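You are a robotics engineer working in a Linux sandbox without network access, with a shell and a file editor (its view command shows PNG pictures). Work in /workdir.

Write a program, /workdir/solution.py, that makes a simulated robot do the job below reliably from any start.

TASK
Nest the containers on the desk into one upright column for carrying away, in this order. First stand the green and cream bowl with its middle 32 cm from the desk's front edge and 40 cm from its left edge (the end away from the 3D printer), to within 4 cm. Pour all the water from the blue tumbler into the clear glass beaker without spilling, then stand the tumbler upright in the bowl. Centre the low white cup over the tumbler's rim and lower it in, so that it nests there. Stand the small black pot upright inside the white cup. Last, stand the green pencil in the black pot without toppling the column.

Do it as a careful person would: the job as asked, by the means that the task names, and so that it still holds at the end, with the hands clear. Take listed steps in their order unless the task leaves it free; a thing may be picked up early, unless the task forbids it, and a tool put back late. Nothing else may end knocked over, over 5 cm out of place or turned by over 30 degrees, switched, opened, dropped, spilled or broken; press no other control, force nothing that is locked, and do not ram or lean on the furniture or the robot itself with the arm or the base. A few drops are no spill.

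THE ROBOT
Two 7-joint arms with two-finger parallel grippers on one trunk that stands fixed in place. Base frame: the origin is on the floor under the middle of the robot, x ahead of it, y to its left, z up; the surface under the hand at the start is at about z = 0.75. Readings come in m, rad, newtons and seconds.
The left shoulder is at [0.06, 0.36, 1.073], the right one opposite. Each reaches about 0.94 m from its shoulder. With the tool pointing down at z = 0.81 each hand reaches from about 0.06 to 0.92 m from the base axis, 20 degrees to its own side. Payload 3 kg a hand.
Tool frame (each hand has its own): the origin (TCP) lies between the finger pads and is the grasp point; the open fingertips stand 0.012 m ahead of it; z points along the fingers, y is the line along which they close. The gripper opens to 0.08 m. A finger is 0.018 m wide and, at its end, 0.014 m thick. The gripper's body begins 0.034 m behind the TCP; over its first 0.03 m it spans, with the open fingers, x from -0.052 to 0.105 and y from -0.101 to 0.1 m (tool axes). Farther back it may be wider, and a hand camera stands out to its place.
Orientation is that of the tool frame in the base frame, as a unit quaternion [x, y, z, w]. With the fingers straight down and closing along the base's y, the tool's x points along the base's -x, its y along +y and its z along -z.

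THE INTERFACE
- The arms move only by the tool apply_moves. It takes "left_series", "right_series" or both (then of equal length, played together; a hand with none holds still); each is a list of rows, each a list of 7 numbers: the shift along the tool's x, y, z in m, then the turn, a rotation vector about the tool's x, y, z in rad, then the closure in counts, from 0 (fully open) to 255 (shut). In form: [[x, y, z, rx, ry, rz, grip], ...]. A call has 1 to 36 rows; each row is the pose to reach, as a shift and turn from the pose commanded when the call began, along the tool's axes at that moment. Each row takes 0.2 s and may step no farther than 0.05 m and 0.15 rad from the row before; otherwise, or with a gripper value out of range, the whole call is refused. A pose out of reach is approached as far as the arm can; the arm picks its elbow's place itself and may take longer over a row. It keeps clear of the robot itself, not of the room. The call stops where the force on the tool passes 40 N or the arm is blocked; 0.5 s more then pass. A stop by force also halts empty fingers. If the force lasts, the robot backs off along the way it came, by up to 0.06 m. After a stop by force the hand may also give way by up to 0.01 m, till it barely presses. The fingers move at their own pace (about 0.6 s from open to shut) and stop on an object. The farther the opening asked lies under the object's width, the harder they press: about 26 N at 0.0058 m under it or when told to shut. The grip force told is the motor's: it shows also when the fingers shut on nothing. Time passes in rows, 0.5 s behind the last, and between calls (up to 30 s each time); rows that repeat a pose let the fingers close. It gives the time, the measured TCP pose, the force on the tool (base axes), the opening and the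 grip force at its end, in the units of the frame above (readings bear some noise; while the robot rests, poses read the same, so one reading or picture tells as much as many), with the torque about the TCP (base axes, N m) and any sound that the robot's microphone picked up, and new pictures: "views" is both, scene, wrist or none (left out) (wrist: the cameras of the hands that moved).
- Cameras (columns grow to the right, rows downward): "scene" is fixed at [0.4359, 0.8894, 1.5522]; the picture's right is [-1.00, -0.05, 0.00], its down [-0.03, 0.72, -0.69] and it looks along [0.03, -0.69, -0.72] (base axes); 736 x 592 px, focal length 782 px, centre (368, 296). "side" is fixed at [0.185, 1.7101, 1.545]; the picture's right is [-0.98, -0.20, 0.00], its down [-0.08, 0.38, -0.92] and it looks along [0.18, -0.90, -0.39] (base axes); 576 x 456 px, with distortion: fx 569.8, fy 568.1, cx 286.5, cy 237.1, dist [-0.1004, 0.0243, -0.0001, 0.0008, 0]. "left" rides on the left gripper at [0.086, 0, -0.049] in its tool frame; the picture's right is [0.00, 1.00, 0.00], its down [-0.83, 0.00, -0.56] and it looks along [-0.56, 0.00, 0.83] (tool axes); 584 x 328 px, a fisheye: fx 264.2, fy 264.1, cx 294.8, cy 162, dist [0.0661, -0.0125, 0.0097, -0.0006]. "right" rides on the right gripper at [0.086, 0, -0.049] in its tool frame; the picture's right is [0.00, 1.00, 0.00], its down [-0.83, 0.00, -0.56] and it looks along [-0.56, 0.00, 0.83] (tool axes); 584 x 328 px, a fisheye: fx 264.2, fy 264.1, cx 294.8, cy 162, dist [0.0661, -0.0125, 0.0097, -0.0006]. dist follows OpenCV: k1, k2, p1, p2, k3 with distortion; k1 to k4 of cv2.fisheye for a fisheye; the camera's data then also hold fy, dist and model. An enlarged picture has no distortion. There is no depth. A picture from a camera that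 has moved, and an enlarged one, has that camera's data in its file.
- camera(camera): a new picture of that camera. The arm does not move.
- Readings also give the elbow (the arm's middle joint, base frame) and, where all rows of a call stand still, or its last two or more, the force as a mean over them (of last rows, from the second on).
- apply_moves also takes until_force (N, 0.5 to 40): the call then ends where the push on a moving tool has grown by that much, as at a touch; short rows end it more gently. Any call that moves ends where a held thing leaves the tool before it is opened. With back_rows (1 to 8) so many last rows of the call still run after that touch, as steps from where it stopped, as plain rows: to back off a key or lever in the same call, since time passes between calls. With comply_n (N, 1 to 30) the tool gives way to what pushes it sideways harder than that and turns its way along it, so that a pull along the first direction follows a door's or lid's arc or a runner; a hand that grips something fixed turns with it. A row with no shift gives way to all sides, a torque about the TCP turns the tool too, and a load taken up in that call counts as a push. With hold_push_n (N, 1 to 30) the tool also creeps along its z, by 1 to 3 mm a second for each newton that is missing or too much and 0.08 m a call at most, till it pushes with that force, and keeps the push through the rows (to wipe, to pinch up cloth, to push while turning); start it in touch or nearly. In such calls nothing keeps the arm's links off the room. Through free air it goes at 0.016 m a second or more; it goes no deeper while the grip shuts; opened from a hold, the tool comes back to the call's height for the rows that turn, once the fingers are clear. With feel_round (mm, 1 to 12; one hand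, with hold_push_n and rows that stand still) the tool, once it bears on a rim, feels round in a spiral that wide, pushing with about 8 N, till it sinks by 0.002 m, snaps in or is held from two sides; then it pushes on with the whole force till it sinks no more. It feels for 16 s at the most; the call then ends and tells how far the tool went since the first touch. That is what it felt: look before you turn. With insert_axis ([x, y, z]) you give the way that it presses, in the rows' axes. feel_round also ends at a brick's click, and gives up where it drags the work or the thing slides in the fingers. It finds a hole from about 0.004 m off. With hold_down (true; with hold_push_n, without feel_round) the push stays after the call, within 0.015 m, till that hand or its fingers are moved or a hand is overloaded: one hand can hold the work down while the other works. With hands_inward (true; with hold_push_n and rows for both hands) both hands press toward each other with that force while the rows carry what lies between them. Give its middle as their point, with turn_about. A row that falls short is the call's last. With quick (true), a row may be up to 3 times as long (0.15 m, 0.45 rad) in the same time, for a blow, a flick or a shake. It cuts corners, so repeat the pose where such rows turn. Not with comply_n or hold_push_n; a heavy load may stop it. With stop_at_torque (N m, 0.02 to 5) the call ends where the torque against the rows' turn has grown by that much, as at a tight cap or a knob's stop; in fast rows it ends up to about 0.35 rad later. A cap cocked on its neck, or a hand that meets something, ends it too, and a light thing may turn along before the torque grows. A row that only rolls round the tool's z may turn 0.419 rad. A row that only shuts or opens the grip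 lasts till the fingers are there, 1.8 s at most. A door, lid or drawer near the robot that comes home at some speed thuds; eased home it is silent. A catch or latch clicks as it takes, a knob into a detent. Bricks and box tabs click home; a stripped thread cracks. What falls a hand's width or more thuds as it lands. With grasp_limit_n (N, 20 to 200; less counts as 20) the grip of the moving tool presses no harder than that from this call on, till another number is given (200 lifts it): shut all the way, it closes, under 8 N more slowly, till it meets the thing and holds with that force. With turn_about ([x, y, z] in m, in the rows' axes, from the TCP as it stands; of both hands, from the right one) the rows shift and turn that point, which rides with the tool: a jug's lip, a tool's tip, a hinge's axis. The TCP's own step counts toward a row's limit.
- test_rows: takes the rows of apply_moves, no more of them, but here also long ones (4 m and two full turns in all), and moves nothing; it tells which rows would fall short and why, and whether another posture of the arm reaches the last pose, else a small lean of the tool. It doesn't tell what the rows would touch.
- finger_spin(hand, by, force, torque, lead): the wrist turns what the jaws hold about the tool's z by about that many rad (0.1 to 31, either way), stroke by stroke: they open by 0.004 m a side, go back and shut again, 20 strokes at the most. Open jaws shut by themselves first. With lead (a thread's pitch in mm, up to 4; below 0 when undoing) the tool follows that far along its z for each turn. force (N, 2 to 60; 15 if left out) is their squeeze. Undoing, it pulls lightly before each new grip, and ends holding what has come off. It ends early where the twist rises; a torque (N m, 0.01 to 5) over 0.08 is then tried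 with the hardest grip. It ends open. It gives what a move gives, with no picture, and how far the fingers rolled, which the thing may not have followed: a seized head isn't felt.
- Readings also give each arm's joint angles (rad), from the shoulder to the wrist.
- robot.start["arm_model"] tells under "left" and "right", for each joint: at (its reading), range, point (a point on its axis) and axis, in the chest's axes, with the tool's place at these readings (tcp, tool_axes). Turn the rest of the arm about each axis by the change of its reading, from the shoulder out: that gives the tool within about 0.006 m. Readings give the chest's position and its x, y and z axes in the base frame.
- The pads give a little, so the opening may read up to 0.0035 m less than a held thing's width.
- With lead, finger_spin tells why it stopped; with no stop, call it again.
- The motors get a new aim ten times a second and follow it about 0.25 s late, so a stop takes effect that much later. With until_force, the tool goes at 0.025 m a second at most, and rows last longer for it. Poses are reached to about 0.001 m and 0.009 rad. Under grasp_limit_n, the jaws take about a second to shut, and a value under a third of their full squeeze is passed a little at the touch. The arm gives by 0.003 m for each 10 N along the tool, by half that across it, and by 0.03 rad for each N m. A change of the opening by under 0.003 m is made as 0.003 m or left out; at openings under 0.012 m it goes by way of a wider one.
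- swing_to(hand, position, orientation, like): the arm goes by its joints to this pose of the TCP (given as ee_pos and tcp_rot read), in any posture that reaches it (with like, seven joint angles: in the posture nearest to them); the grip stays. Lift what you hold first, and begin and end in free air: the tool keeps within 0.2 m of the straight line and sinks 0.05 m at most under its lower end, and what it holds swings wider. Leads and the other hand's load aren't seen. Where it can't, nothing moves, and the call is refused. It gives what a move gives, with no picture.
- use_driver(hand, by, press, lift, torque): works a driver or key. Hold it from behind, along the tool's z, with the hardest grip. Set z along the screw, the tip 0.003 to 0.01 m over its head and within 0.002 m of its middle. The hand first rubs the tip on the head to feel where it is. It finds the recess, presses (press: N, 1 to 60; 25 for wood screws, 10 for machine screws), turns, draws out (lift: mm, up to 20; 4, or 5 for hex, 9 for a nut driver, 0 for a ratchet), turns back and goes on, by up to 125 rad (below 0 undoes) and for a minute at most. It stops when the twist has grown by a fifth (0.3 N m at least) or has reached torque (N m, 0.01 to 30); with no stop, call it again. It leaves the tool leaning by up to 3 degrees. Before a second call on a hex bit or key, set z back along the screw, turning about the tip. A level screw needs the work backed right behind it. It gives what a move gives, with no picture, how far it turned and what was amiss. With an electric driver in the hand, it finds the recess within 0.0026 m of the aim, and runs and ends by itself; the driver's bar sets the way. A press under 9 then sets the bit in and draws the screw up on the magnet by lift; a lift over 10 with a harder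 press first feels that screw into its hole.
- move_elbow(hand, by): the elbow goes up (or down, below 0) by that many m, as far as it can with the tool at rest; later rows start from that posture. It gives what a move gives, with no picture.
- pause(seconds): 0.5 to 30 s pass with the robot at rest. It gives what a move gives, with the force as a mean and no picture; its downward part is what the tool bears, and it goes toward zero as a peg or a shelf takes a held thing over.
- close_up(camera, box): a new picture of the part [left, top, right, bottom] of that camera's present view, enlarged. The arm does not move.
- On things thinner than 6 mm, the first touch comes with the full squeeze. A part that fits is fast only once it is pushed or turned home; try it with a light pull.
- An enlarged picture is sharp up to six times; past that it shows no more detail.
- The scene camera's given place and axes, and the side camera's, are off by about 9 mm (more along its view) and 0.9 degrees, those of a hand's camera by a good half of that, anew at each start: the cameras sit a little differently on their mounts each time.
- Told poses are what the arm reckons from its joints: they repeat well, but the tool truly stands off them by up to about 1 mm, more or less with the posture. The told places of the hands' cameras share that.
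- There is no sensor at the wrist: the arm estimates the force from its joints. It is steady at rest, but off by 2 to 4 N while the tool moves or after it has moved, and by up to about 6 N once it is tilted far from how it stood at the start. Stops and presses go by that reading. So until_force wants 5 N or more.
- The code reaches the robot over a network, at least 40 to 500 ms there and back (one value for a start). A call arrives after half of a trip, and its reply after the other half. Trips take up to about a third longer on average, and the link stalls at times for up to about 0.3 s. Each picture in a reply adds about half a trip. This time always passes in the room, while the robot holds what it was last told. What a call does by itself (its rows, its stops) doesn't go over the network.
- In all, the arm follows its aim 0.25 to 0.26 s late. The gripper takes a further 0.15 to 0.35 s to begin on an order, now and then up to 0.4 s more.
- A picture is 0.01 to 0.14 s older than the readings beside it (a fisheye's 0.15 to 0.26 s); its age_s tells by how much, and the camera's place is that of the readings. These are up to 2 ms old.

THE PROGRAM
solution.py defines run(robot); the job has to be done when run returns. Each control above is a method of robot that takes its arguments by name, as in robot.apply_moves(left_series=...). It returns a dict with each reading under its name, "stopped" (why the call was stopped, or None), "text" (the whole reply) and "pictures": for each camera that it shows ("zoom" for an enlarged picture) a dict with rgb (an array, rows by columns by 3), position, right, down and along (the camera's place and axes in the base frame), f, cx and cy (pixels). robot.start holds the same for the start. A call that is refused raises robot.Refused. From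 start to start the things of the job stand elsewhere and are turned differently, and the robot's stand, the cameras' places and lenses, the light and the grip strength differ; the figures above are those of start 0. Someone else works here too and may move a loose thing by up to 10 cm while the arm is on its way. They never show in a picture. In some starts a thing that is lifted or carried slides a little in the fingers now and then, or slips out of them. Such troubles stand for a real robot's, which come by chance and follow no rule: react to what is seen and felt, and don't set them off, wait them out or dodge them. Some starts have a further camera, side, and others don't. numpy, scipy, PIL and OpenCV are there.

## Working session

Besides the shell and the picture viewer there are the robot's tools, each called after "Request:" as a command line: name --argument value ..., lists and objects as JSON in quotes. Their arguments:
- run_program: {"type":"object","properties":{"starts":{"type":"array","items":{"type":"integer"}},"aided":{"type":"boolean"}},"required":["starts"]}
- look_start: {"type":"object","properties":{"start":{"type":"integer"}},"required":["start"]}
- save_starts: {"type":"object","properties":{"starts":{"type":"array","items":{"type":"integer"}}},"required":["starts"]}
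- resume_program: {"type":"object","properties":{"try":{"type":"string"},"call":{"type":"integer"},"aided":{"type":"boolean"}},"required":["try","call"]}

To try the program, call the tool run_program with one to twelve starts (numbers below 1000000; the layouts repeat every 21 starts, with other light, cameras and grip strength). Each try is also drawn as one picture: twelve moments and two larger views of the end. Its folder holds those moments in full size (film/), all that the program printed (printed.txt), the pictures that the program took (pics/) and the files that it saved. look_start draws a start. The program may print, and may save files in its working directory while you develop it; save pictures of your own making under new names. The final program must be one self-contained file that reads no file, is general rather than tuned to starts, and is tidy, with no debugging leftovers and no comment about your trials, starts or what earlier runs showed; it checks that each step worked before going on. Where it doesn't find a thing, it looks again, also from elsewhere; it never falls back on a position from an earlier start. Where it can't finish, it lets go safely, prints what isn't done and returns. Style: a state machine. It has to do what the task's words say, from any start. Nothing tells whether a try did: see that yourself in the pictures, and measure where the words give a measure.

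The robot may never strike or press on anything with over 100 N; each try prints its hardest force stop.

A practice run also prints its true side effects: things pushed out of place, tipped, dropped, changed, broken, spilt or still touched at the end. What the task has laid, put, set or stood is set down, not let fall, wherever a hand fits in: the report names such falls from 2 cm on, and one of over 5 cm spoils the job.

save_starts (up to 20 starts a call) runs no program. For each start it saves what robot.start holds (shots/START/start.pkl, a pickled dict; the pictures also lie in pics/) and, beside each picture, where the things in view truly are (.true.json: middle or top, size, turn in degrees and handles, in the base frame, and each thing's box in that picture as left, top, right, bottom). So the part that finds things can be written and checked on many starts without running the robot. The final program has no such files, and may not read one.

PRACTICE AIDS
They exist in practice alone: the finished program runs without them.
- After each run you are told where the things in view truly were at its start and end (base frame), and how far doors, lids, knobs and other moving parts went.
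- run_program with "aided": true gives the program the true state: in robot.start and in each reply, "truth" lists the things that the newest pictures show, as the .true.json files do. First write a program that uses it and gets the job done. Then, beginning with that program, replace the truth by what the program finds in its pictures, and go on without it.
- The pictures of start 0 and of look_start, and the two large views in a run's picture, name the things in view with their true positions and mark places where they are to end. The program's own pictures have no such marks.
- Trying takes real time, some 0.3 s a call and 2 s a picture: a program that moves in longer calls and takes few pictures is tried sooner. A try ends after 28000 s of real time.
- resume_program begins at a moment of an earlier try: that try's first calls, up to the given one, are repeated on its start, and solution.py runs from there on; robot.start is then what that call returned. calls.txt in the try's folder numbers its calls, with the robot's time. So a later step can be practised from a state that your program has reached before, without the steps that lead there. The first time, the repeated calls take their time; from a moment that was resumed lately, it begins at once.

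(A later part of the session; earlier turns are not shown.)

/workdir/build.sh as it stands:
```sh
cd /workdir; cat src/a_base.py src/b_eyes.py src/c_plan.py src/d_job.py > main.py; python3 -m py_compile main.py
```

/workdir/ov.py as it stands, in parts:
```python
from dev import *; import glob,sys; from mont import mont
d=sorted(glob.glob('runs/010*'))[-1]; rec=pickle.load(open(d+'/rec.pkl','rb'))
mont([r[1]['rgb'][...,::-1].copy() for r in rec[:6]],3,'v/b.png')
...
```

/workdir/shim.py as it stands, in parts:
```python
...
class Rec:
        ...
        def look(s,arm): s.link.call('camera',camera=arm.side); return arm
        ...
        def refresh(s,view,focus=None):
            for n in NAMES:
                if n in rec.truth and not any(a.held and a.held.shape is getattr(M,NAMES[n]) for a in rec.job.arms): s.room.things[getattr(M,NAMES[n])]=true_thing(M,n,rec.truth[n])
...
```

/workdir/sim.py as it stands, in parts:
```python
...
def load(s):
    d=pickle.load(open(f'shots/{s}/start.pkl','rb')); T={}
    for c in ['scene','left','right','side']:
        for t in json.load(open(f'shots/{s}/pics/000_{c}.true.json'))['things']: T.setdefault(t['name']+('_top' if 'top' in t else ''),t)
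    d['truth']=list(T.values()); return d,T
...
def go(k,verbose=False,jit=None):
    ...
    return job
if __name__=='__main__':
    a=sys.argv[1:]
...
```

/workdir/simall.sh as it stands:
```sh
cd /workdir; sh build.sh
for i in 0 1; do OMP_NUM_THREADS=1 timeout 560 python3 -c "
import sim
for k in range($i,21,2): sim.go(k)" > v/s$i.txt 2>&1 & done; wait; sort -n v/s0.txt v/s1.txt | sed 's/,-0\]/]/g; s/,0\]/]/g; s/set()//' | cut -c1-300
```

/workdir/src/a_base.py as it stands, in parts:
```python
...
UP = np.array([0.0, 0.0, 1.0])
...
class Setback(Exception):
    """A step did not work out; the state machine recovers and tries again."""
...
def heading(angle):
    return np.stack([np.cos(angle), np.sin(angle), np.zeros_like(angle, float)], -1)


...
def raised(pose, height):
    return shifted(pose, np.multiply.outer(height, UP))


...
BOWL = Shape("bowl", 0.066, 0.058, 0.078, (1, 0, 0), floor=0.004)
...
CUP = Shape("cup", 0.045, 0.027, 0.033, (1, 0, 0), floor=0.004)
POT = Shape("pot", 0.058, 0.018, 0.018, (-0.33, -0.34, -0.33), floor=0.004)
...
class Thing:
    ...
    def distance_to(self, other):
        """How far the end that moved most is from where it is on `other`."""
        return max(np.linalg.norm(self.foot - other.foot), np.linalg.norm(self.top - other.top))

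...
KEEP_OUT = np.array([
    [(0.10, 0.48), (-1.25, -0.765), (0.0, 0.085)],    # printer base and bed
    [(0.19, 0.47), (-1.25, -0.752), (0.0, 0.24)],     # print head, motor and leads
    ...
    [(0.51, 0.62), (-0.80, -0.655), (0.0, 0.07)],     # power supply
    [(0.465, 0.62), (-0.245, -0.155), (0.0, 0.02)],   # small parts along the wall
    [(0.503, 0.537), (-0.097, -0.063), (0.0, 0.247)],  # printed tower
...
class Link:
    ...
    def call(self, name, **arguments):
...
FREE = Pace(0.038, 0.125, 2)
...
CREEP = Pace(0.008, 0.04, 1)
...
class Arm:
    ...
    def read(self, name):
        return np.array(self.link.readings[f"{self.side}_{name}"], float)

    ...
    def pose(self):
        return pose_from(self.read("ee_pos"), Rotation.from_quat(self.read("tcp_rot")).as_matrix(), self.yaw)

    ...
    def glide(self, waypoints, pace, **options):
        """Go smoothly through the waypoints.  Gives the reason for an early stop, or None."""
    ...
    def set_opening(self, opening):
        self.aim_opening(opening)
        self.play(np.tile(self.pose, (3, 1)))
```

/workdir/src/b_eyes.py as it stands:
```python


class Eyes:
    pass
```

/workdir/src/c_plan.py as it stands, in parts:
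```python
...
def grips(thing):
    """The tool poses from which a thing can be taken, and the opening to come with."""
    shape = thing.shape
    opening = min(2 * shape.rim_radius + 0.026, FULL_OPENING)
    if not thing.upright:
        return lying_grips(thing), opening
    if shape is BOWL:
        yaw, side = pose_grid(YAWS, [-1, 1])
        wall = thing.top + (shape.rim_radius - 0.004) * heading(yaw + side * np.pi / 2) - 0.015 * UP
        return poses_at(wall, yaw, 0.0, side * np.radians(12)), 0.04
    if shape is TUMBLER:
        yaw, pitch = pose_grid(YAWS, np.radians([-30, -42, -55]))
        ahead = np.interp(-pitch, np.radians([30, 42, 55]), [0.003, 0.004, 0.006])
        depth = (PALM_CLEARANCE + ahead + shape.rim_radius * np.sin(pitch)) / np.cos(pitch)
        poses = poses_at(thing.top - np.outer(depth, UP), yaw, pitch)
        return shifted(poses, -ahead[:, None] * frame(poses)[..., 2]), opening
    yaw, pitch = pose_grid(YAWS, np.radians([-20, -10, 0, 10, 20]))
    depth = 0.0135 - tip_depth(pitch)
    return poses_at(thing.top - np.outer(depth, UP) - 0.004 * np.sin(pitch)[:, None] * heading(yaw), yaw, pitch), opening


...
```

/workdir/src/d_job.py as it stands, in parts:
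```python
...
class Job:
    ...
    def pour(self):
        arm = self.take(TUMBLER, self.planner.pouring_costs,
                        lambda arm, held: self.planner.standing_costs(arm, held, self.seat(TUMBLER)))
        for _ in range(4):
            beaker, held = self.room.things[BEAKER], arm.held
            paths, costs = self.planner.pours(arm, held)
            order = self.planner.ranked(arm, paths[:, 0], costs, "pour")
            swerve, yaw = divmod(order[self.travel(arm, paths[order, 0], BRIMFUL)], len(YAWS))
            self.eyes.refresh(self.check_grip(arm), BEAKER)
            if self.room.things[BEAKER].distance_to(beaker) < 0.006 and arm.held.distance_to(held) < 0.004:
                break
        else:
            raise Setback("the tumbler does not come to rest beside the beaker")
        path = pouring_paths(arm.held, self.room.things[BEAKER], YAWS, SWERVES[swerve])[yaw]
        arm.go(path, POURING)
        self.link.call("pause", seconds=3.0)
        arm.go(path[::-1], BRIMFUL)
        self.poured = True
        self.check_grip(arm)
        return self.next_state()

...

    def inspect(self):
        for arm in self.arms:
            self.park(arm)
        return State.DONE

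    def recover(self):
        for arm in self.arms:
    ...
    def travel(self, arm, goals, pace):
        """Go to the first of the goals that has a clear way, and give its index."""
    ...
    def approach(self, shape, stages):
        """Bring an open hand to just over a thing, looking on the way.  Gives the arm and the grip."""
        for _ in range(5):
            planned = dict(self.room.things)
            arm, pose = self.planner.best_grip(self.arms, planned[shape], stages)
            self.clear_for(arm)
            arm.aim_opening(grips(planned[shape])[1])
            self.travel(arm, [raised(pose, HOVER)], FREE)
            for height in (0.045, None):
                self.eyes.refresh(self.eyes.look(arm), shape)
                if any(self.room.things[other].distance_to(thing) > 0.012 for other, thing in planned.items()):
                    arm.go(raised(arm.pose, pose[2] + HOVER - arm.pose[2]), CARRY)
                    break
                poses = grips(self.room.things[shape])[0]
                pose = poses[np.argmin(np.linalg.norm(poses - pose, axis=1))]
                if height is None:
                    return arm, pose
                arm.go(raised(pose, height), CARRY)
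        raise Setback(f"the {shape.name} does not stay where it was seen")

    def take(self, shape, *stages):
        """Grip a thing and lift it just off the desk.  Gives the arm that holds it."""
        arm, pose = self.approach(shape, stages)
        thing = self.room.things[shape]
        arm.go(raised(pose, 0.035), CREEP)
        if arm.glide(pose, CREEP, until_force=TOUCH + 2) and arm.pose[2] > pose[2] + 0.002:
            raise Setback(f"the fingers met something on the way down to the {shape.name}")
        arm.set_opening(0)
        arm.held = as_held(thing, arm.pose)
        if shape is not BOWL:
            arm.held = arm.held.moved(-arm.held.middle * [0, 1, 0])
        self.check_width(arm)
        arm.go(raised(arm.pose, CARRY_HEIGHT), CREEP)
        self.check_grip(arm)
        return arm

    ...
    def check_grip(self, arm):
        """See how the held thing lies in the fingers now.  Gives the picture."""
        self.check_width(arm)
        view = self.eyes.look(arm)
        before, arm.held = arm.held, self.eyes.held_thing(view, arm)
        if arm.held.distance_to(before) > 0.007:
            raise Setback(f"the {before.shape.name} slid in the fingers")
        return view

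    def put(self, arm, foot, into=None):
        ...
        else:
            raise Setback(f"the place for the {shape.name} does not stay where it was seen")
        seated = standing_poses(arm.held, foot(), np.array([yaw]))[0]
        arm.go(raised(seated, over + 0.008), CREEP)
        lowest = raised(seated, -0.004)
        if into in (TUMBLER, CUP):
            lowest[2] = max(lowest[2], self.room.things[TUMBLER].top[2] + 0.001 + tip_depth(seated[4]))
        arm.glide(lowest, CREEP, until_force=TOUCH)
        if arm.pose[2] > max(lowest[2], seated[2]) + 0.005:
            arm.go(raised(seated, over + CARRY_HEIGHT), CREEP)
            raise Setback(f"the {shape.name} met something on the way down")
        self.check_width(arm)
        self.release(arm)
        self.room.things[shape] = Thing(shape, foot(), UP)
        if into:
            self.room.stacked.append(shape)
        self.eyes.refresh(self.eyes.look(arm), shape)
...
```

View /workdir/v/m.png

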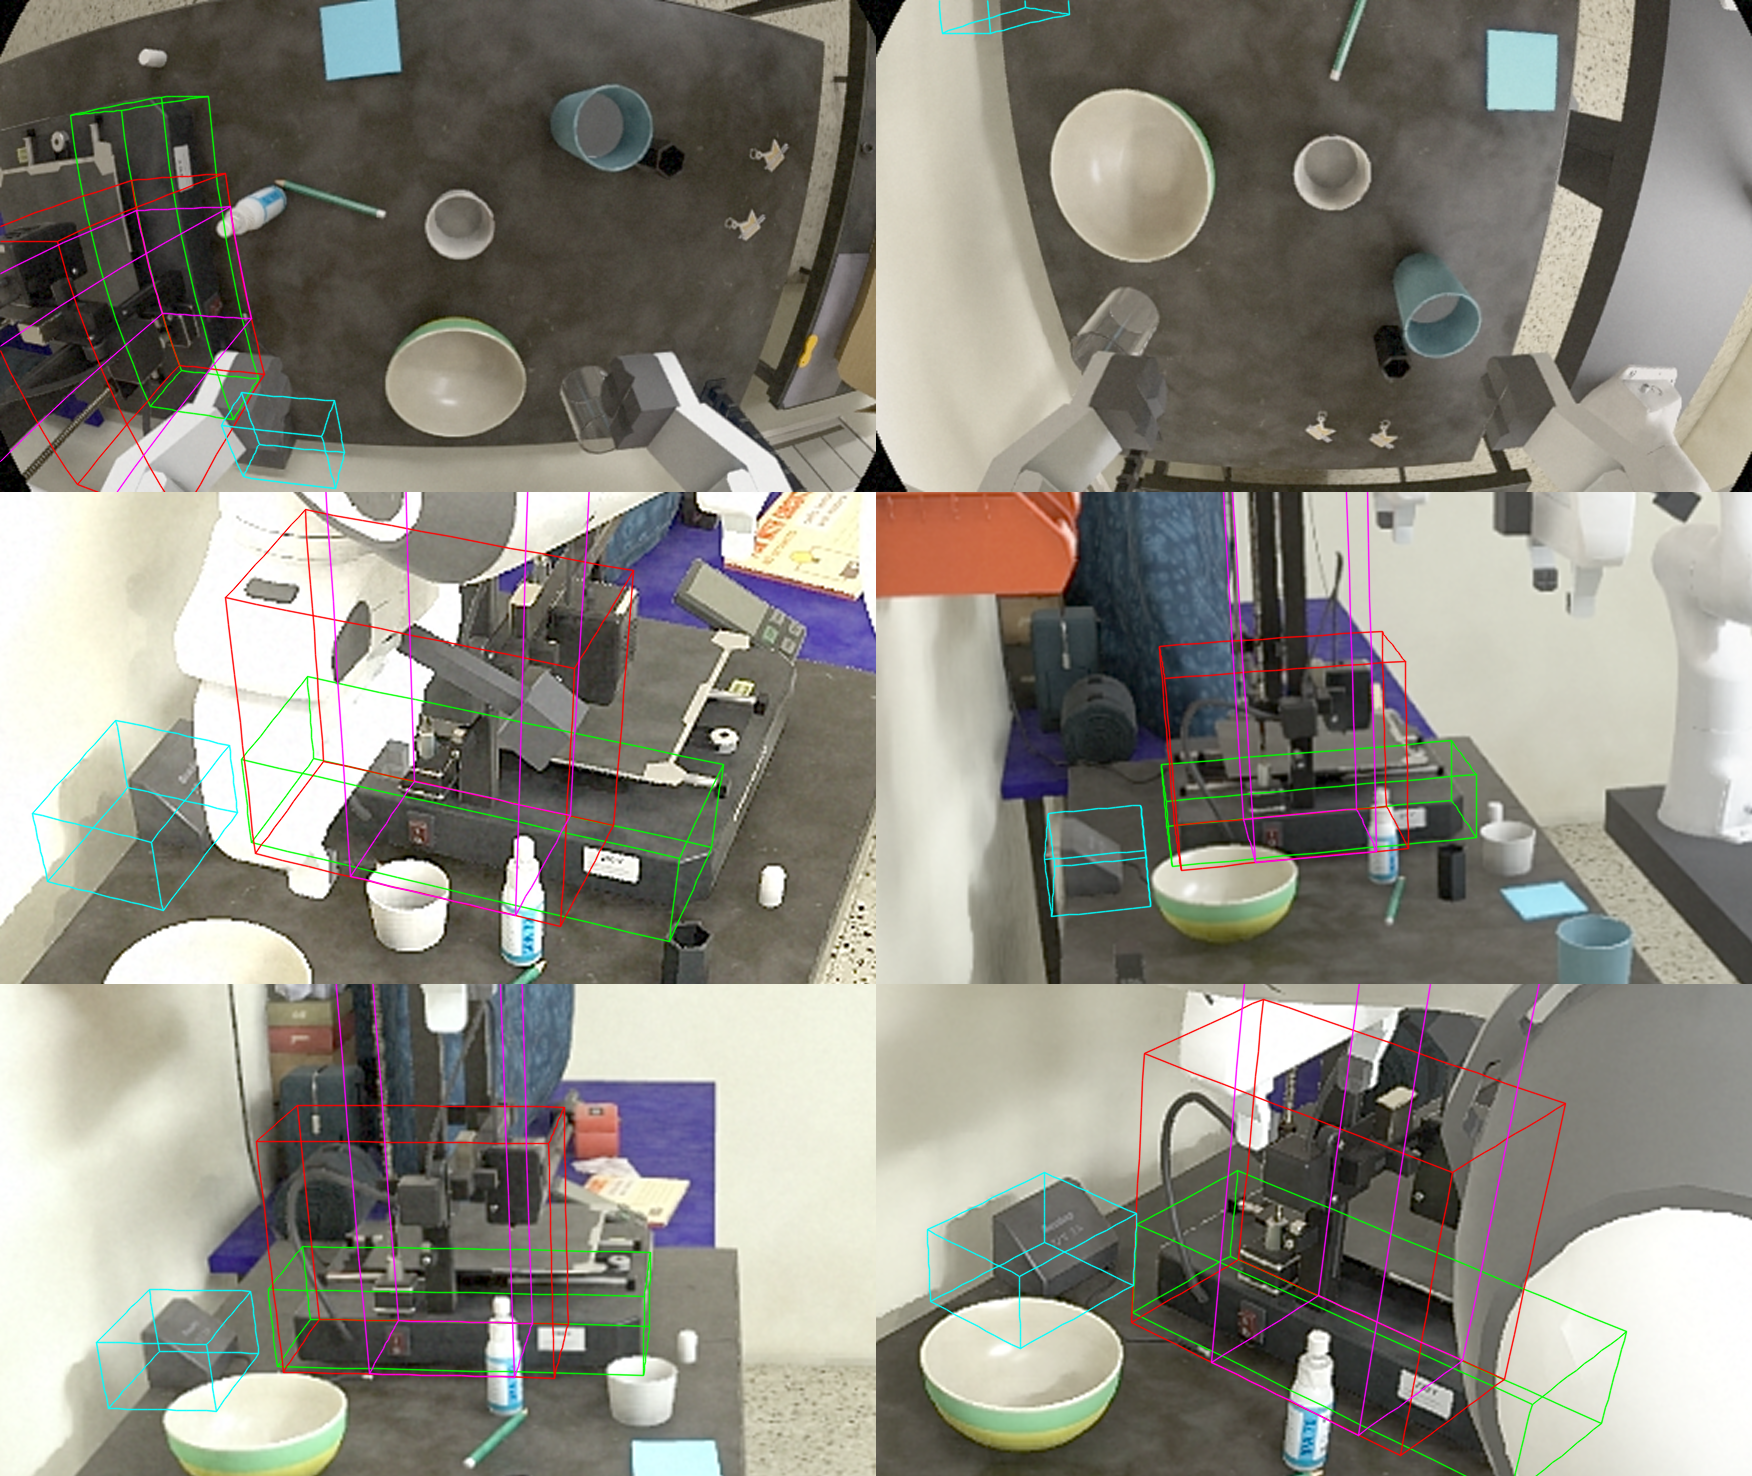

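```bash
cd /workdir && python3 - <<'EOF'
s=open('src/a_base.py').read()
a=s.index("    [(0.10, 0.48), (-1.25, -0.765)"); b=s.index("    [(0.465, 0.62), (-0.245")
s=s[:a]+"""    [(0.10, 0.48), (-1.25, -0.767), (0.0, 0.075)],    # printer base and bed
    [(0.26, 0.46), (-1.25, -0.757), (0.0, 0.215)],    # gantry, motor and leads
    [(0.19, 0.30), (-1.25, -0.825), (0.0, 0.24)],     # print head
    [(0.26, 0.36), (-1.25, -0.758), (0.0, 0.70)],     # printer frame
    [(0.17, 0.45), (-1.25, -0.80), (0.42, 0.75)],     # spool
    [(0.51, 0.62), (-0.81, -0.70), (0.0, 0.07)],      # power supply
"""+s[b:]
open('src/a_base.py','w').write(s)
s=open('src/c_plan.py').read()
s=s.replace("np.radians([-20, -10, 0, 10, 20])","np.radians(np.arange(-40, 41, 10))")
open('src/c_plan.py','w').write(s)
EOF
sh simall.sh | awk '{ if ($0 ~ /setback/ || $1==14) print; else print $1,$3,$7,$(NF-1),$NF }' | paste -sd'|'
```

```text
0 243.8 0.17 l[-108,15] l[-120,-75]|1 254.4 0.19 r[72,-35] r[90,55]|2 266.8 0.14 l[-108,15] l[-120,-75]|3 264.4 0.15 l[-108,15] l[-105,-75]|4 257.6 0.12 r[72,-35] r[90,55]|5 241.4 0.16 l[-108,15] l[-120,-75]|6 228.0 0.33 r[72,-35] r[75,55]|7 248.6 0.19 r[72,-35] r[90,55]|8 220.4 0.28 l[-108,15] l[-120,-75]|9 232.6 0.11 r[72,-35] r[75,55]|10 239.8 0.18 l[-108,15] l[-120,-75]|11 241.6 0.11 l[-108,15] l[-120,-75]|12 243.6 0.3 l[-108,15] l[-120,-75]|13 225.0 0.25 l[-108,15] l[-120,-75]|14 t 256.8 cpu 9 slack 0.2 r[60,0,12] r[60,0,12] l[-90,-42] l[-97,52,-52] l[-135,-42] r[75,-40] r[135,-40] l[-45,10] l[-45,10] r[72,-35] r[75,55] |15 239.6 0.18 l[-108,15] l[-105,-75]|16 248.0 0.17 r[72,-35] r[90,55]|17 245.4 0.2 l[-108,15] l[-120,-75]|18 275.2 0.35 r[72,-35] r[75,55]|19 250.8 0.22 r[72,-35] r[75,55]|20 217.2 0.21 l[-108,15] l[-120,-75]
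```

```bash
cd /workdir && python3 - <<'EOF'
s=open('src/d_job.py').read()
s=s.replace("for height in (0.045, None):","for height in (0.038, None):")
s=s.replace("""        arm.go(raised(pose, 0.035), CREEP)
        if arm.glide(pose""","""        arm.go(raised(pose, 0.033), CREEP)
        if arm.glide(pose""")
s=s.replace("""        arm.set_opening(0)
        arm.held = as_held""","""        self.eyes.refresh(self.eyes.look(arm), shape)
        if self.room.things[shape].distance_to(thing) > 0.006:
            raise Setback(f"the {shape.name} is no longer between the fingers")
        arm.set_opening(0)
        arm.held = as_held""")
s=s.replace("if arm.held.distance_to(before) > 0.007:","if arm.held.distance_to(before) > (0.016 if before.shape is BOWL else 0.007):")
s=s.replace("""        self.link.call("pause", seconds=3.0)
""","""        self.link.call("pause", seconds=3.0)
        self.eyes.look(arm)
""")
s=s.replace("seated[2]) + 0.005:","seated[2]) + (0.014 if into in (CUP, POT) else 0.005):")
s=s.replace("""    def inspect(self):
""","""    def inspect(self):
        arm = max(self.arms, key=lambda arm: arm.pose[0])
        foot = self.room.things[BOWL].foot
        self.travel(arm, [[*(foot - 0.09 * heading(yaw) + 0.25 * UP), yaw, 0, 0] for yaw in np.radians([0, 45, -45, 90, -90])], FREE)
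        self.eyes.look(arm)
""")
open('src/d_job.py','w').write(s)
EOF
sh build.sh; OMP_NUM_THREADS=1 python3 sim.py 3 5; df -h /workdir | tail -1
```

```text
3 t 266.0 cpu 8 slack 0.15 l[-45,-10,-0] l[-45,-10,-0] l[0,0,12] l[-15,0,12] l[-90,-30,-0] l[-65,58,67] l[-90,-30,0] l[-45,0,0] l[-45,0,0] r[-15,0,0] r[-15,0,0] l[-108,15,-0] l[-105,-75,-0] set()
5 t 243.2 cpu 11 slack 0.16 l[-60,0,-12] l[-30,0,-12] l[-105,-42,-0] l[-142,52,-52] l[-135,-42,0] r[30,10,0] r[30,10,-0] r[0,0,-0] r[0,0,-0] l[-108,15,0] l[-120,-75,-0] set()
/dev/vda        252G  1.9G   80G   3% /
```

Request:
run_program --starts '[3,5,6,7,8,9,10,11]' --aided true

```text
start 3: the program ran to its end; ended at 271 s after 142 calls; force stops 0; side effects: none; picture: runs/012_start3/film.png
truly, at the start (base frame, m): bowl middle [0.752, 0.015, 0.783], turned 14.0 degrees; black desk top top [0.6, 0.12, 0.75], turned -90.0 degrees; water tumbler middle [0.349, 0.006, 0.798], turned -7.0 degrees; lab beaker middle [0.448, 0.095, 0.797], turned 78.0 degrees; bowl top [0.752, 0.015, 0.754], turned 14.0 degrees; desiccant cup middle [0.592, 0.094, 0.773], turned -179.0 degrees; printed pot middle [0.415, 0.27, 0.779], turned -150.0 degrees; silica cup top [0.592, 0.094, 0.754], turned -179.0 degrees; pencil middle [0.527, -0.124, 0.754], turned -108.0 degrees; tool stand top [0.415, 0.27, 0.754], turned -150.0 degrees; print head lead middle [0.566, -0.309, 1.046]; filament middle [0.556, -0.474, 1.144]; head end stop middle [0.555, -0.331, 0.942], slid to -0.0 (shut 0.0, open 0.002); parts bin middle [0.913, -0.062, 1.262], turned -90.0 degrees; gantry lead middle [0.711, -0.268, 0.896]; gantry end stop middle [0.613, -0.274, 0.886], slid to -0.0 (shut 0.0, open 0.002)
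truly, at the end (base frame, m): bowl middle [0.62, 0.099, 0.783], turned 1.0 degrees; black desk top top [0.6, 0.12, 0.75], turned -90.0 degrees; water tumbler middle [0.62, 0.098, 0.802], turned -7.0 degrees; lab beaker middle [0.448, 0.095, 0.797], turned 78.0 degrees; bowl top [0.62, 0.099, 0.754], turned 1.0 degrees; desiccant cup middle [0.62, 0.098, 0.833], turned -179.0 degrees; printed pot middle [0.621, 0.099, 0.843], turned -150.0 degrees; silica cup top [0.62, 0.098, 0.814], turned -179.0 degrees; pencil middle [0.632, 0.106, 0.876], turned -138.0 degrees; tool stand top [0.621, 0.098, 0.818], turned -150.0 degrees; filament middle [0.556, -0.474, 1.144]; home key middle [0.421, -0.627, 0.803], slid to -0.0 (shut 0.0, open 0.002); print key middle [0.439, -0.627, 0.811], slid to -0.0 (shut 0.0, open 0.002); file key middle [0.421, -0.659, 0.803], slid to -0.0 (shut 0.0, open 0.002); preheat key middle [0.439, -0.659, 0.811], slid to -0.0 (shut 0.0, open 0.002); taped box flap middle [0.473, 0.837, 0.878], turned to 238.0 degrees (shut 0.0, open 255.0)
truly, parts that move: head end stop slides from 0 (shut) to 2 (open) mm: -0 at the start, -0 to -0 on the way, -0 at the end; gantry end stop slides from 0 (shut) to 2 (open) mm: -0 at the start, -0 to -0 on the way, -0 at the end; home key slides from 0 (shut) to 2 (open) mm: -0 at the start, -0 to -0 on the way, -0 at the end; print key slides from 0 (shut) to 2 (open) mm: -0 at the start, -0 to -0 on the way, -0 at the end; file key slides from 0 (shut) to 2 (open) mm: -0 at the start, -0 to -0 on the way, -0 at the end; preheat key slides from 0 (shut) to 2 (open) mm: -0 at the start, -0 to -0 on the way, -0 at the end; taped box flap turns from 0 (shut) to 255 (open) degrees: 238 at the start, 238 to 238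 on the way, 238 at the end; spray button slides from 0 (shut) to 4 (open) mm: -0 at the start, -0 to -0 on the way, -0 at the end
setbacks 0

start 5: the program ran to its end; ended at 253 s after 129 calls; force stops 0; side effects: none; picture: runs/012_start5/film.png
truly, at the start (base frame, m): bowl middle [0.662, -0.063, 0.783], turned 81.0 degrees; black desk top top [0.6, 0.07, 0.75], turned -90.0 degrees; water tumbler middle [0.577, 0.214, 0.798], turned 13.0 degrees; lab beaker middle [0.784, 0.106, 0.797], turned -78.0 degrees; bowl top [0.662, -0.063, 0.754], turned 81.0 degrees; desiccant cup middle [0.508, 0.003, 0.773], turned -22.0 degrees; printed pot middle [0.494, 0.136, 0.779], turned 177.0 degrees; silica cup top [0.508, 0.003, 0.754], turned -22.0 degrees; pencil middle [0.527, -0.174, 0.754], turned -108.0 degrees; tool stand top [0.494, 0.136, 0.754], turned 177.0 degrees; print head lead middle [0.566, -0.359, 1.046]; spray button middle [0.528, -0.24, 0.858], slid to -0.0 (shut 0.0, open 0.004); tape roll middle [0.891, 0.226, 1.262], turned -90.0 degrees; parts bin middle [0.913, -0.112, 1.262], turned -90.0 degrees; wooden block middle [0.904, 0.228, 1.24], turned -90.0 degrees; gantry end stop middle [0.613, -0.324, 0.886], slid to -0.0 (shut 0.0, open 0.002)
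truly, at the end (base frame, m): bowl middle [0.635, 0.05, 0.783], turned 111.0 degrees; black desk top top [0.6, 0.07, 0.75], turned -90.0 degrees; water tumbler middle [0.634, 0.049, 0.802], turned -17.0 degrees; lab beaker middle [0.784, 0.106, 0.797], turned -78.0 degrees; bowl top [0.635, 0.05, 0.754], turned 111.0 degrees; desiccant cup middle [0.634, 0.049, 0.826], turned -17.0 degrees; printed pot middle [0.634, 0.05, 0.836], turned -179.0 degrees; silica cup top [0.634, 0.049, 0.807], turned -17.0 degrees; pencil middle [0.641, 0.063, 0.871], turned 70.0 degrees; tool stand top [0.634, 0.049, 0.811], turned -179.0 degrees; filament middle [0.556, -0.524, 1.144]; taped box flap middle [0.473, 0.787, 0.878], turned to 238.0 degrees (shut 0.0, open 255.0); home key middle [0.421, -0.677, 0.803], slid to -0.0 (shut 0.0, open 0.002); print key middle [0.439, -0.677, 0.811], slid to -0.0 (shut 0.0, open 0.002); file key middle [0.421, -0.709, 0.803], slid to -0.0 (shut 0.0, open 0.002); preheat key middle [0.439, -0.709, 0.811], slid to -0.0 (shut 0.0, open 0.002)
truly, parts that move: spray button slides from 0 (shut) to 4 (open) mm: -0 at the start, -0 to -0 on the way, -0 at the end; gantry end stop slides from 0 (shut) to 2 (open) mm: -0 at the start, -0 to -0 on the way, -0 at the end; home key slides from 0 (shut) to 2 (open) mm: -0 at the start, -0 to -0 on the way, -0 at the end; print key slides from 0 (shut) to 2 (open) mm: -0 at the start, -0 to -0 on the way, -0 at the end; file key slides from 0 (shut) to 2 (open) mm: -0 at the start, -0 to -0 on the way, -0 at the end; taped box flap turns from 0 (shut) to 255 (open) degrees: 238 at the start, 238 to 238 on the way, 238 at the end; preheat key slides from 0 (shut) to 2 (open) mm: -0 at the start, -0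 to -0 on the way, -0 at the end; print head slides from 0 (shut) to 170 (open) mm: 0 at the start, 0 to 0 on the way, 0 at the end
setbacks 0

start 6: the program ran to its end; ended at 246 s after 122 calls; force stops 0; side effects: none; picture: runs/012_start6/film.png
truly, at the start (base frame, m): bowl middle [0.825, -0.088, 0.783], turned -90.0 degrees; black desk top top [0.7, 0.07, 0.75], turned -90.0 degrees; water tumbler middle [0.452, 0.11, 0.798], turned 101.0 degrees; lab beaker middle [0.488, 0.27, 0.797], turned -19.0 degrees; bowl top [0.825, -0.088, 0.754], turned -90.0 degrees; desiccant cup middle [0.497, -0.24, 0.773], turned -8.0 degrees; printed pot middle [0.584, 0.023, 0.779], turned 94.0 degrees; silica cup top [0.497, -0.24, 0.754], turned -8.0 degrees; pencil middle [0.627, -0.174, 0.754], turned -108.0 degrees; tool stand top [0.584, 0.023, 0.754], turned 94.0 degrees; print head lead middle [0.666, -0.359, 1.046]; filament middle [0.656, -0.524, 1.144]; print head middle [0.638, -0.428, 0.925], slid to 0.0 (shut 0.0, open 0.17); printer gantry middle [0.69, -0.458, 0.941], slid to -0.0 (shut 0.0, open 0.2); gantry end stop middle [0.713, -0.324, 0.886], slid to -0.0 (shut 0.0, open 0.002); spray button middle [0.628, -0.24, 0.858], slid to -0.0 (shut 0.0, open 0.004)
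truly, at the end (base frame, m): bowl middle [0.722, 0.05, 0.783], turned -94.0 degrees; black desk top top [0.7, 0.07, 0.75], turned -90.0 degrees; water tumbler middle [0.722, 0.049, 0.802], turned 57.0 degrees; lab beaker middle [0.488, 0.27, 0.797], turned -19.0 degrees; bowl top [0.722, 0.05, 0.754], turned -94.0 degrees; desiccant cup middle [0.721, 0.048, 0.834], turned -7.0 degrees; printed pot middle [0.722, 0.048, 0.844], turned 95.0 degrees; silica cup top [0.721, 0.048, 0.815], turned -7.0 degrees; pencil middle [0.734, 0.057, 0.877], turned -135.0 degrees; tool stand top [0.722, 0.048, 0.819], turned 95.0 degrees; filament middle [0.656, -0.524, 1.144]
truly, parts that move: print head slides from 0 (shut) to 170 (open) mm: 0 at the start, 0 to 0 on the way, 0 at the end; printer gantry slides from 0 (shut) to 200 (open) mm: -0 at the start, -0 to -0 on the way, -0 at the end; gantry end stop slides from 0 (shut) to 2 (open) mm: -0 at the start, -0 to -0 on the way, -0 at the end; spray button slides from 0 (shut) to 4 (open) mm: -0 at the start, -0 to -0 on the way, -0 at the end; printer power switch turns from -12 (shut) to 12 (open) degrees: -12 at the start, -12 to -12 on the way, -12 at the end
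setbacks 0

start 7: the program ran to its end; ended at 270 s after 125 calls; force stops 0; side effects: none; picture: runs/012_start7/film.png
truly, at the start (base frame, m): bowl middle [0.753, -0.072, 0.783], turned -65.0 degrees; black desk top top [0.65, 0.02, 0.75], turned -90.0 degrees; water tumbler middle [0.423, 0.146, 0.798], turned -158.0 degrees; lab beaker middle [0.688, 0.318, 0.797], turned -150.0 degrees; bowl top [0.753, -0.072, 0.754], turned -65.0 degrees; desiccant cup middle [0.492, -0.027, 0.773], turned -115.0 degrees; printed pot middle [0.478, -0.291, 0.779], turned 152.0 degrees; silica cup top [0.492, -0.027, 0.754], turned -115.0 degrees; pencil middle [0.577, -0.224, 0.754], turned -108.0 degrees; tool stand top [0.478, -0.291, 0.754], turned 152.0 degrees; print head lead middle [0.615, -0.409, 1.046]; spray button middle [0.578, -0.29, 0.858], slid to -0.0 (shut 0.0, open 0.004); head end stop middle [0.605, -0.432, 0.942], slid to -0.0 (shut 0.0, open 0.002); gantry end stop middle [0.663, -0.374, 0.886], slid to -0.0 (shut 0.0, open 0.002); filament middle [0.606, -0.574, 1.144]; print head middle [0.588, -0.478, 0.925], slid to 0.0 (shut 0.0, open 0.17)
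truly, at the end (base frame, m): bowl middle [0.667, 0.013, 0.783], turned -62.0 degrees; black desk top top [0.65, 0.02, 0.75], turned -90.0 degrees; water tumbler middle [0.668, 0.012, 0.802], turned 158.0 degrees; lab beaker middle [0.688, 0.318, 0.797], turned -150.0 degrees; bowl top [0.667, 0.013, 0.754], turned -62.0 degrees; desiccant cup middle [0.668, 0.012, 0.831], turned -120.0 degrees; printed pot middle [0.669, 0.012, 0.841], turned 152.0 degrees; silica cup top [0.669, 0.012, 0.812], turned -120.0 degrees; pencil middle [0.669, -0.001, 0.873], turned 89.0 degrees; tool stand top [0.669, 0.012, 0.816], turned 152.0 degrees; filament middle [0.606, -0.574, 1.144]; taped box flap middle [0.523, 0.737, 0.878], turned to 238.0 degrees (shut 0.0, open 255.0); home key middle [0.471, -0.727, 0.803], slid to -0.0 (shut 0.0, open 0.002); print head lead middle [0.615, -0.409, 1.046]; print head middle [0.588, -0.478, 0.925], slid to 0.0 (shut 0.0, open 0.17)
truly, parts that move: spray button slides from 0 (shut) to 4 (open) mm: -0 at the start, -0 to -0 on the way, -0 at the end; head end stop slides from 0 (shut) to 2 (open) mm: -0 at the start, -0 to -0 on the way, -0 at the end; gantry end stop slides from 0 (shut) to 2 (open) mm: -0 at the start, -0 to -0 on the way, -0 at the end; print head slides from 0 (shut) to 170 (open) mm: 0 at the start, 0 to 0 on the way, 0 at the end; home key slides from 0 (shut) to 2 (open) mm: -0 at the start, -0 to -0 on the way, -0 at the end; right box flap turns from 0 (shut) to 255 (open) degrees: 246 at the start, 246 to 246 on the way, 246 at the end; taped box flap turns from 0 (shut) to 255 (open) degrees: 238 at the start, 238 to 238 on the way, 238 at the end; printer power switch turns from -12 (shut) to 12 (open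) degrees: -12 at the start, -12 to -12 on the way, -12 at the end
setbacks 0

start 8: the program ran to its end; ended at 266 s after 125 calls; force stops 0; side effects: none; picture: runs/012_start8/film.png
truly, at the start (base frame, m): bowl middle [0.827, -0.093, 0.783], turned 25.0 degrees; black desk top top [0.7, 0.12, 0.75], turned -90.0 degrees; water tumbler middle [0.513, 0.314, 0.798], turned 15.0 degrees; lab beaker middle [0.77, 0.449, 0.797], turned 128.0 degrees; bowl top [0.827, -0.093, 0.754], turned 25.0 degrees; desiccant cup middle [0.636, 0.207, 0.773], turned -82.0 degrees; printed pot middle [0.508, 0.205, 0.779], turned 97.0 degrees; silica cup top [0.636, 0.207, 0.754], turned -82.0 degrees; pencil middle [0.627, -0.124, 0.754], turned -108.0 degrees; tool stand top [0.508, 0.205, 0.754], turned 97.0 degrees; print head lead middle [0.666, -0.309, 1.046]; spray button middle [0.628, -0.19, 0.858], slid to -0.0 (shut 0.0, open 0.004); head end stop middle [0.655, -0.331, 0.942], slid to -0.0 (shut 0.0, open 0.002); filament middle [0.656, -0.474, 1.144]; gantry end stop middle [0.713, -0.274, 0.886], slid to -0.0 (shut 0.0, open 0.002); print head middle [0.638, -0.378, 0.925], slid to 0.0 (shut 0.0, open 0.17)
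truly, at the end (base frame, m): bowl middle [0.721, 0.1, 0.783], turned 58.0 degrees; black desk top top [0.7, 0.12, 0.75], turned -90.0 degrees; water tumbler middle [0.722, 0.099, 0.802], turned -30.0 degrees; lab beaker middle [0.77, 0.449, 0.797], turned 128.0 degrees; bowl top [0.721, 0.1, 0.754], turned 58.0 degrees; desiccant cup middle [0.722, 0.099, 0.825], turned -81.0 degrees; printed pot middle [0.722, 0.099, 0.836], turned 85.0 degrees; silica cup top [0.723, 0.099, 0.807], turned -81.0 degrees; pencil middle [0.709, 0.101, 0.871], turned 176.0 degrees; tool stand top [0.722, 0.099, 0.811], turned 85.0 degrees; filament middle [0.656, -0.474, 1.144]
truly, parts that move: spray button slides from 0 (shut) to 4 (open) mm: -0 at the start, -0 to -0 on the way, -0 at the end; head end stop slides from 0 (shut) to 2 (open) mm: -0 at the start, -0 to -0 on the way, -0 at the end; gantry end stop slides from 0 (shut) to 2 (open) mm: -0 at the start, -0 to -0 on the way, -0 at the end; print head slides from 0 (shut) to 170 (open) mm: 0 at the start, 0 to 0 on the way, 0 at the end; printer power switch turns from -12 (shut) to 12 (open) degrees: -12 at the start, -12 to -12 on the way, -12 at the end; right box flap turns from 0 (shut) to 255 (open) degrees: 246 at the start, 246 to 246 on the way, 246 at the end
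setbacks 0

start 9: the program ran to its end; ended at 246 s after 127 calls; force stops 0; side effects: none; picture: runs/012_start9/film.png
truly, at the start (base frame, m): bowl middle [0.798, 0.058, 0.783], turned -149.0 degrees; black desk top top [0.7, 0.12, 0.75], turned -90.0 degrees; water tumbler middle [0.506, 0.285, 0.798], turned 118.0 degrees; lab beaker middle [0.751, 0.39, 0.797], turned 119.0 degrees; bowl top [0.798, 0.058, 0.754], turned -149.0 degrees; desiccant cup middle [0.533, 0.006, 0.773], turned 110.0 degrees; printed pot middle [0.438, 0.192, 0.779], turned 80.0 degrees; silica cup top [0.533, 0.006, 0.754], turned 110.0 degrees; pencil middle [0.627, -0.124, 0.754], turned -108.0 degrees; tool stand top [0.438, 0.192, 0.754], turned 80.0 degrees; print head lead middle [0.666, -0.309, 1.046]; spray button middle [0.628, -0.19, 0.858], slid to -0.0 (shut 0.0, open 0.004); head end stop middle [0.655, -0.332, 0.942], slid to -0.0 (shut 0.0, open 0.002); gantry end stop middle [0.713, -0.274, 0.886], slid to -0.0 (shut 0.0, open 0.002); rubber foot middle [0.96, -0.093, 1.242], turned -90.0 degrees; gantry lead middle [0.811, -0.269, 0.896]
truly, at the end (base frame, m): bowl middle [0.721, 0.099, 0.783], turned -161.0 degrees; black desk top top [0.7, 0.12, 0.75], turned -90.0 degrees; water tumbler middle [0.722, 0.099, 0.802], turned 88.0 degrees; lab beaker middle [0.751, 0.39, 0.797], turned 119.0 degrees; bowl top [0.721, 0.099, 0.754], turned -161.0 degrees; desiccant cup middle [0.722, 0.099, 0.826], turned 114.0 degrees; printed pot middle [0.721, 0.099, 0.836], turned 74.0 degrees; silica cup top [0.722, 0.099, 0.807], turned 114.0 degrees; pencil middle [0.714, 0.091, 0.874], turned 48.0 degrees; tool stand top [0.722,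 0.099, 0.811], turned 74.0 degrees; filament middle [0.656, -0.474, 1.144]
truly, parts that move: spray button slides from 0 (shut) to 4 (open) mm: -0 at the start, -0 to -0 on the way, -0 at the end; head end stop slides from 0 (shut) to 2 (open) mm: -0 at the start, -0 to -0 on the way, -0 at the end; gantry end stop slides from 0 (shut) to 2 (open) mm: -0 at the start, -0 to -0 on the way, -0 at the end; print head slides from 0 (shut) to 170 (open) mm: 0 at the start, 0 to 0 on the way, 0 at the end; printer power switch turns from -12 (shut) to 12 (open) degrees: -12 at the start, -12 to -12 on the way, -12 at the end
setbacks 0

start 10: the program ran to its end; ended at 268 s after 123 calls; force stops 0; side effects: none; picture: runs/012_start10/film.png
truly, at the start (base frame, m): bowl middle [0.754, -0.069, 0.783], turned -120.0 degrees; black desk top top [0.6, 0.07, 0.75], turned -90.0 degrees; water tumbler middle [0.411, 0.025, 0.798], turned -89.0 degrees; lab beaker middle [0.664, 0.364, 0.797], turned -78.0 degrees; bowl top [0.754, -0.069, 0.754], turned -120.0 degrees; desiccant cup middle [0.545, -0.04, 0.773], turned -149.0 degrees; printed pot middle [0.346, 0.133, 0.779], turned -160.0 degrees; silica cup top [0.545, -0.04, 0.754], turned -149.0 degrees; pencil middle [0.527, -0.174, 0.754], turned -108.0 degrees; tool stand top [0.346, 0.133, 0.754], turned -160.0 degrees; print head lead middle [0.566, -0.359, 1.046]; spray button middle [0.528, -0.24, 0.858], slid to -0.0 (shut 0.0, open 0.004); gantry end stop middle [0.613, -0.324, 0.886], slid to -0.0 (shut 0.0, open 0.002); filament middle [0.556, -0.524, 1.144]; print head middle [0.538, -0.428, 0.925], slid to 0.0 (shut 0.0, open 0.17); printer gantry middle [0.589, -0.458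, 0.941], slid to -0.0 (shut 0.0, open 0.2)
truly, at the end (base frame, m): bowl middle [0.622, 0.071, 0.783], turned -127.0 degrees; black desk top top [0.6, 0.07, 0.75], turned -90.0 degrees; water tumbler middle [0.622, 0.07, 0.802], turned -108.0 degrees; lab beaker middle [0.664, 0.364, 0.797], turned -78.0 degrees; bowl top [0.622, 0.071, 0.754], turned -127.0 degrees; desiccant cup middle [0.623, 0.07, 0.833], turned -150.0 degrees; printed pot middle [0.623, 0.069, 0.844], turned -159.0 degrees; silica cup top [0.623, 0.07, 0.815], turned -150.0 degrees; pencil middle [0.618, 0.058, 0.877], turned 60.0 degrees; tool stand top [0.623, 0.07, 0.819], turned -159.0 degrees; filament middle [0.556, -0.524, 1.144]; taped box flap middle [0.473, 0.787, 0.878], turned to 238.0 degrees (shut 0.0, open 255.0); home key middle [0.421, -0.677, 0.803], slid to -0.0 (shut 0.0, open 0.002); print key middle [0.439, -0.677, 0.811], slid to -0.0 (shut 0.0, open 0.002); file key middle [0.421, -0.709, 0.803], slid to -0.0 (shut 0.0, open 0.002); preheat key middle [0.439, -0.709, 0.811], slid to -0.0 (shut 0.0, open 0.002)
truly, parts that move: spray button slides from 0 (shut) to 4 (open) mm: -0 at the start, -0 to -0 on the way, -0 at the end; gantry end stop slides from 0 (shut) to 2 (open) mm: -0 at the start, -0 to -0 on the way, -0 at the end; print head slides from 0 (shut) to 170 (open) mm: 0 at the start, 0 to 0 on the way, 0 at the end; printer gantry slides from 0 (shut) to 200 (open) mm: -0 at the start, -0 to -0 on the way, -0 at the end; home key slides from 0 (shut) to 2 (open) mm: -0 at the start, -0 to -0 on the way, -0 at the end; print key slides from 0 (shut) to 2 (open) mm: -0 at the start, -0 to -0 on the way, -0 at the end; file key slides from 0 (shut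) to 2 (open) mm: -0 at the start, -0 to -0 on the way, -0 at the end; taped box flap turns from 0 (shut) to 255 (open) degrees: 238 at the start, 238 to 238 on the way, 238 at the end
setbacks 0

start 11: the program ran to its end; ended at 231 s after 120 calls; force stops 0; side effects: none; picture: runs/012_start11/film.png
truly, at the start (base frame, m): bowl middle [0.762, -0.053, 0.783], turned -90.0 degrees; black desk top top [0.65, 0.12, 0.75], turned -90.0 degrees; water tumbler middle [0.529, 0.166, 0.798], turned 73.0 degrees; lab beaker middle [0.513, 0.292, 0.797], turned 17.0 degrees; bowl top [0.762, -0.053, 0.754], turned -90.0 degrees; desiccant cup middle [0.425, 0.073, 0.773], turned -70.0 degrees; printed pot middle [0.505, -0.129, 0.779], turned 19.0 degrees; silica cup top [0.425, 0.073, 0.754], turned -70.0 degrees; pencil middle [0.577, -0.124, 0.754], turned -108.0 degrees; tool stand top [0.505, -0.129, 0.754], turned 19.0 degrees; print head lead middle [0.616, -0.309, 1.046]; filament middle [0.606, -0.474, 1.144]; tape roll middle [0.941, 0.276, 1.262], turned -90.0 degrees; wooden block middle [0.954, 0.278, 1.24], turned -90.0 degrees; print head middle [0.588, -0.378, 0.925], slid to 0.0 (shut 0.0, open 0.17); spray button middle [0.578, -0.19, 0.858], slid to -0.0 (shut 0.0, open 0.004)
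truly, at the end (base frame, m): bowl middle [0.678, 0.112, 0.783], turned -133.0 degrees; black desk top top [0.65, 0.12, 0.75], turned -90.0 degrees; water tumbler middle [0.678, 0.112, 0.802], turned 58.0 degrees; lab beaker middle [0.513, 0.292, 0.797], turned 17.0 degrees; bowl top [0.678, 0.112, 0.754], turned -133.0 degrees; desiccant cup middle [0.678, 0.112, 0.825], turned -71.0 degrees; printed pot middle [0.677, 0.112, 0.836], turned 19.0 degrees; silica cup top [0.678, 0.112, 0.807], turned -71.0 degrees; pencil middle [0.675, 0.1, 0.869], turned 69.0 degrees; tool stand top [0.677, 0.112, 0.811], turned 19.0 degrees; filament middle [0.606, -0.474, 1.144]; home key middle [0.471, -0.627, 0.803], slid to -0.0 (shut 0.0, open 0.002); file key middle [0.471, -0.659, 0.803], slid to -0.0 (shut 0.0, open 0.002); print key middle [0.489, -0.627, 0.811], slid to -0.0 (shut 0.0, open 0.002); preheat key middle [0.489, -0.659, 0.811], slid to -0.0 (shut 0.0, open 0.002)
truly, parts that move: print head slides from 0 (shut) to 170 (open) mm: 0 at the start, 0 to 0 on the way, 0 at the end; spray button slides from 0 (shut) to 4 (open) mm: -0 at the start, -0 to -0 on the way, -0 at the end; home key slides from 0 (shut) to 2 (open) mm: -0 at the start, -0 to -0 on the way, -0 at the end; file key slides from 0 (shut) to 2 (open) mm: -0 at the start, -0 to -0 on the way, -0 at the end; print key slides from 0 (shut) to 2 (open) mm: -0 at the start, -0 to -0 on the way, -0 at the end; preheat key slides from 0 (shut) to 2 (open) mm: -0 at the start, -0 to -0 on the way, -0 at the end; gantry end stop slides from 0 (shut) to 2 (open) mm: -0 at the start, -0 to -0 on the way, -0 at the end; printer power switch turns from -12 (shut) to 12 (open) degrees: -12 at the start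, -12 to -12 on the way, -12 at the end
setbacks 0
```

```bash
cd /workdir
for d in runs/012_*; do echo == $d $(tail -1 $d/log.txt); grep -B1 "MOVED" $d/log.txt | grep -v "^--" | paste - - | grep -v "pencil.*tilt 1[01][0-9]\|pencil.*tilt [67][0-9]" | sed 's/ypr.*\*\*/**/' | cut -c1-200;  grep "!!" $d/log.txt | grep -v "as much as was asked" | cut -c1-150; grep heldErr $d/log.txt | grep -v "release" | python3 -c "
import sys,re
for l in sys.stdin:
    e=eval(re.search(r'heldErr=(\[.*?\])',l)[1])
    if max(map(abs,e))>2.5: print('   ',l.split()[0],l.split()[2],e,l.split()[-1])"; done
```

```text
== runs/012_start10 real 455 cpu 8
    #25 t=62.1 set_opening<take<place_bowl l n=3 p=[0.717, -0.005, 0.801] w=0.0034 ** MOVED bowl [0.754, -0.069, 0.783] -> [0.75, -0.071, 0.784] tilt 1
    #26 take<place_bowl [5.0, -0.0, -1.0] tilt=1
== runs/012_start11 real 414 cpu 9
    #25 t=58.8 set_opening<take<place_bowl l n=3 p=[0.743, 0.018, 0.8] w=0.0034 ** MOVED bowl [0.762, -0.053, 0.783] -> [0.764, -0.051, 0.784] tilt 1
    #26 take<place_bowl [-3.0, 0.0, -1.0] tilt=1
    #110 travel<put<stack [1.0, -0.0, 5.0] tilt=93
== runs/012_start3 real 491 cpu 10
    #44 take<place_bowl [-3.0, 1.0, -0.0] tilt=1
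== runs/012_start5 real 445 cpu 9
    #106 t=212.7 approach<take<stack l n=6 p=[0.532, -0.16, 0.802] w=0.0333 ** MOVED pencil [0.527, -0.174, 0.754] -> [0.54, -0.095, 0.754] tilt 30
== runs/012_start6 real 421 cpu 9
    #23 t=49.0 set_opening<take<place_bowl r n=3 p=[0.761, -0.051, 0.801] w=0.0033 ** MOVED bowl [0.825, -0.088, 0.783] -> [0.822, -0.092, 0.784] tilt 1
    #24 take<place_bowl [5.0, 0.0, -1.0] tilt=1
== runs/012_start7 real 454 cpu 9
    #25 t=61.0 set_opening<take<place_bowl l n=3 p=[0.734, -0.0, 0.801] w=0.0034 ** MOVED bowl [0.753, -0.072, 0.783] -> [0.756, -0.07, 0.784] tilt 1
    #26 take<place_bowl [-3.0, 1.0, -0.0] tilt=1
== runs/012_start8 real 442 cpu 7
    #102 t=218.8 approach<take<stack l n=6 p=[0.632, -0.109, 0.802] w=0.0333 ** MOVED pencil [0.627, -0.124, 0.754] -> [0.645, -0.049, 0.754] tilt 30
    #120 t=252.8 release<put<stack l n=13 p=[0.737, 0.156, 0.941] w=0.0238 ** MOVED pencil [0.717, 0.101, 0.874] -> [0.709, 0.101, 0.871] tilt 90
== runs/012_start9 real 412 cpu 9
    #25 t=58.2 set_opening<take<place_bowl l n=3 p=[0.779, 0.13, 0.801] w=0.005 ** MOVED bowl [0.798, 0.058, 0.783] -> [0.801, 0.059, 0.784] tilt 1
    #86 t=178.6 approach<take<stack r n=6 p=[0.437, 0.192, 0.847] w=0.062 ** MOVED printed pot [0.438, 0.192, 0.779] -> [0.431, 0.247, 0.779] tilt 0
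    #122 t=234.4 release<put<stack r n=13 p=[0.707, 0.047, 0.964] w=0.0245 ** MOVED pencil [0.714, 0.094, 0.874] -> [0.714, 0.091, 0.874] tilt 96
    #26 take<place_bowl [-3.0, 0.0, -1.0] tilt=1
```

```bash
cd /workdir && cat > sheet.py <<'EOF'
import sys,pickle,numpy as np,cv2
def sheet(ims,cols,out='v/m.png'):
    H=max(i.shape[0] for i in ims); W=max(i.shape[1] for i in ims)
    ims=[np.pad(i,((0,H-i.shape[0]),(0,W-i.shape[1]),(0,0))) for i in ims]
    while len(ims)%cols: ims.append(ims[0]*0)
    cv2.imwrite(out,np.vstack([np.hstack(ims[i:i+cols]) for i in range(0,len(ims),cols)]))
def lab(im,t): cv2.putText(im,t,(3,12),0,0.45,(0,255,255),1,cv2.LINE_AA); return im
if __name__=='__main__':
    rec=pickle.load(open(sys.argv[1]+'/rec.pkl','rb')); a,b=int(sys.argv[2]),int(sys.argv[3]); s=float(sys.argv[4]) if len(sys.argv)>4 else 0.75
    sheet([lab(cv2.resize(np.ascontiguousarray(r['pic']['rgb'][...,::-1]),None,fx=s,fy=s,interpolation=cv2.INTER_AREA),f"{i} {r['cam']} {r['stack'][1:3]}") for i,r in list(enumerate(rec))[a:b]],int(1760/584/s))
EOF
python3 sheet.py runs/012_start8 6 42 0.6
```

```text
(no output)
```

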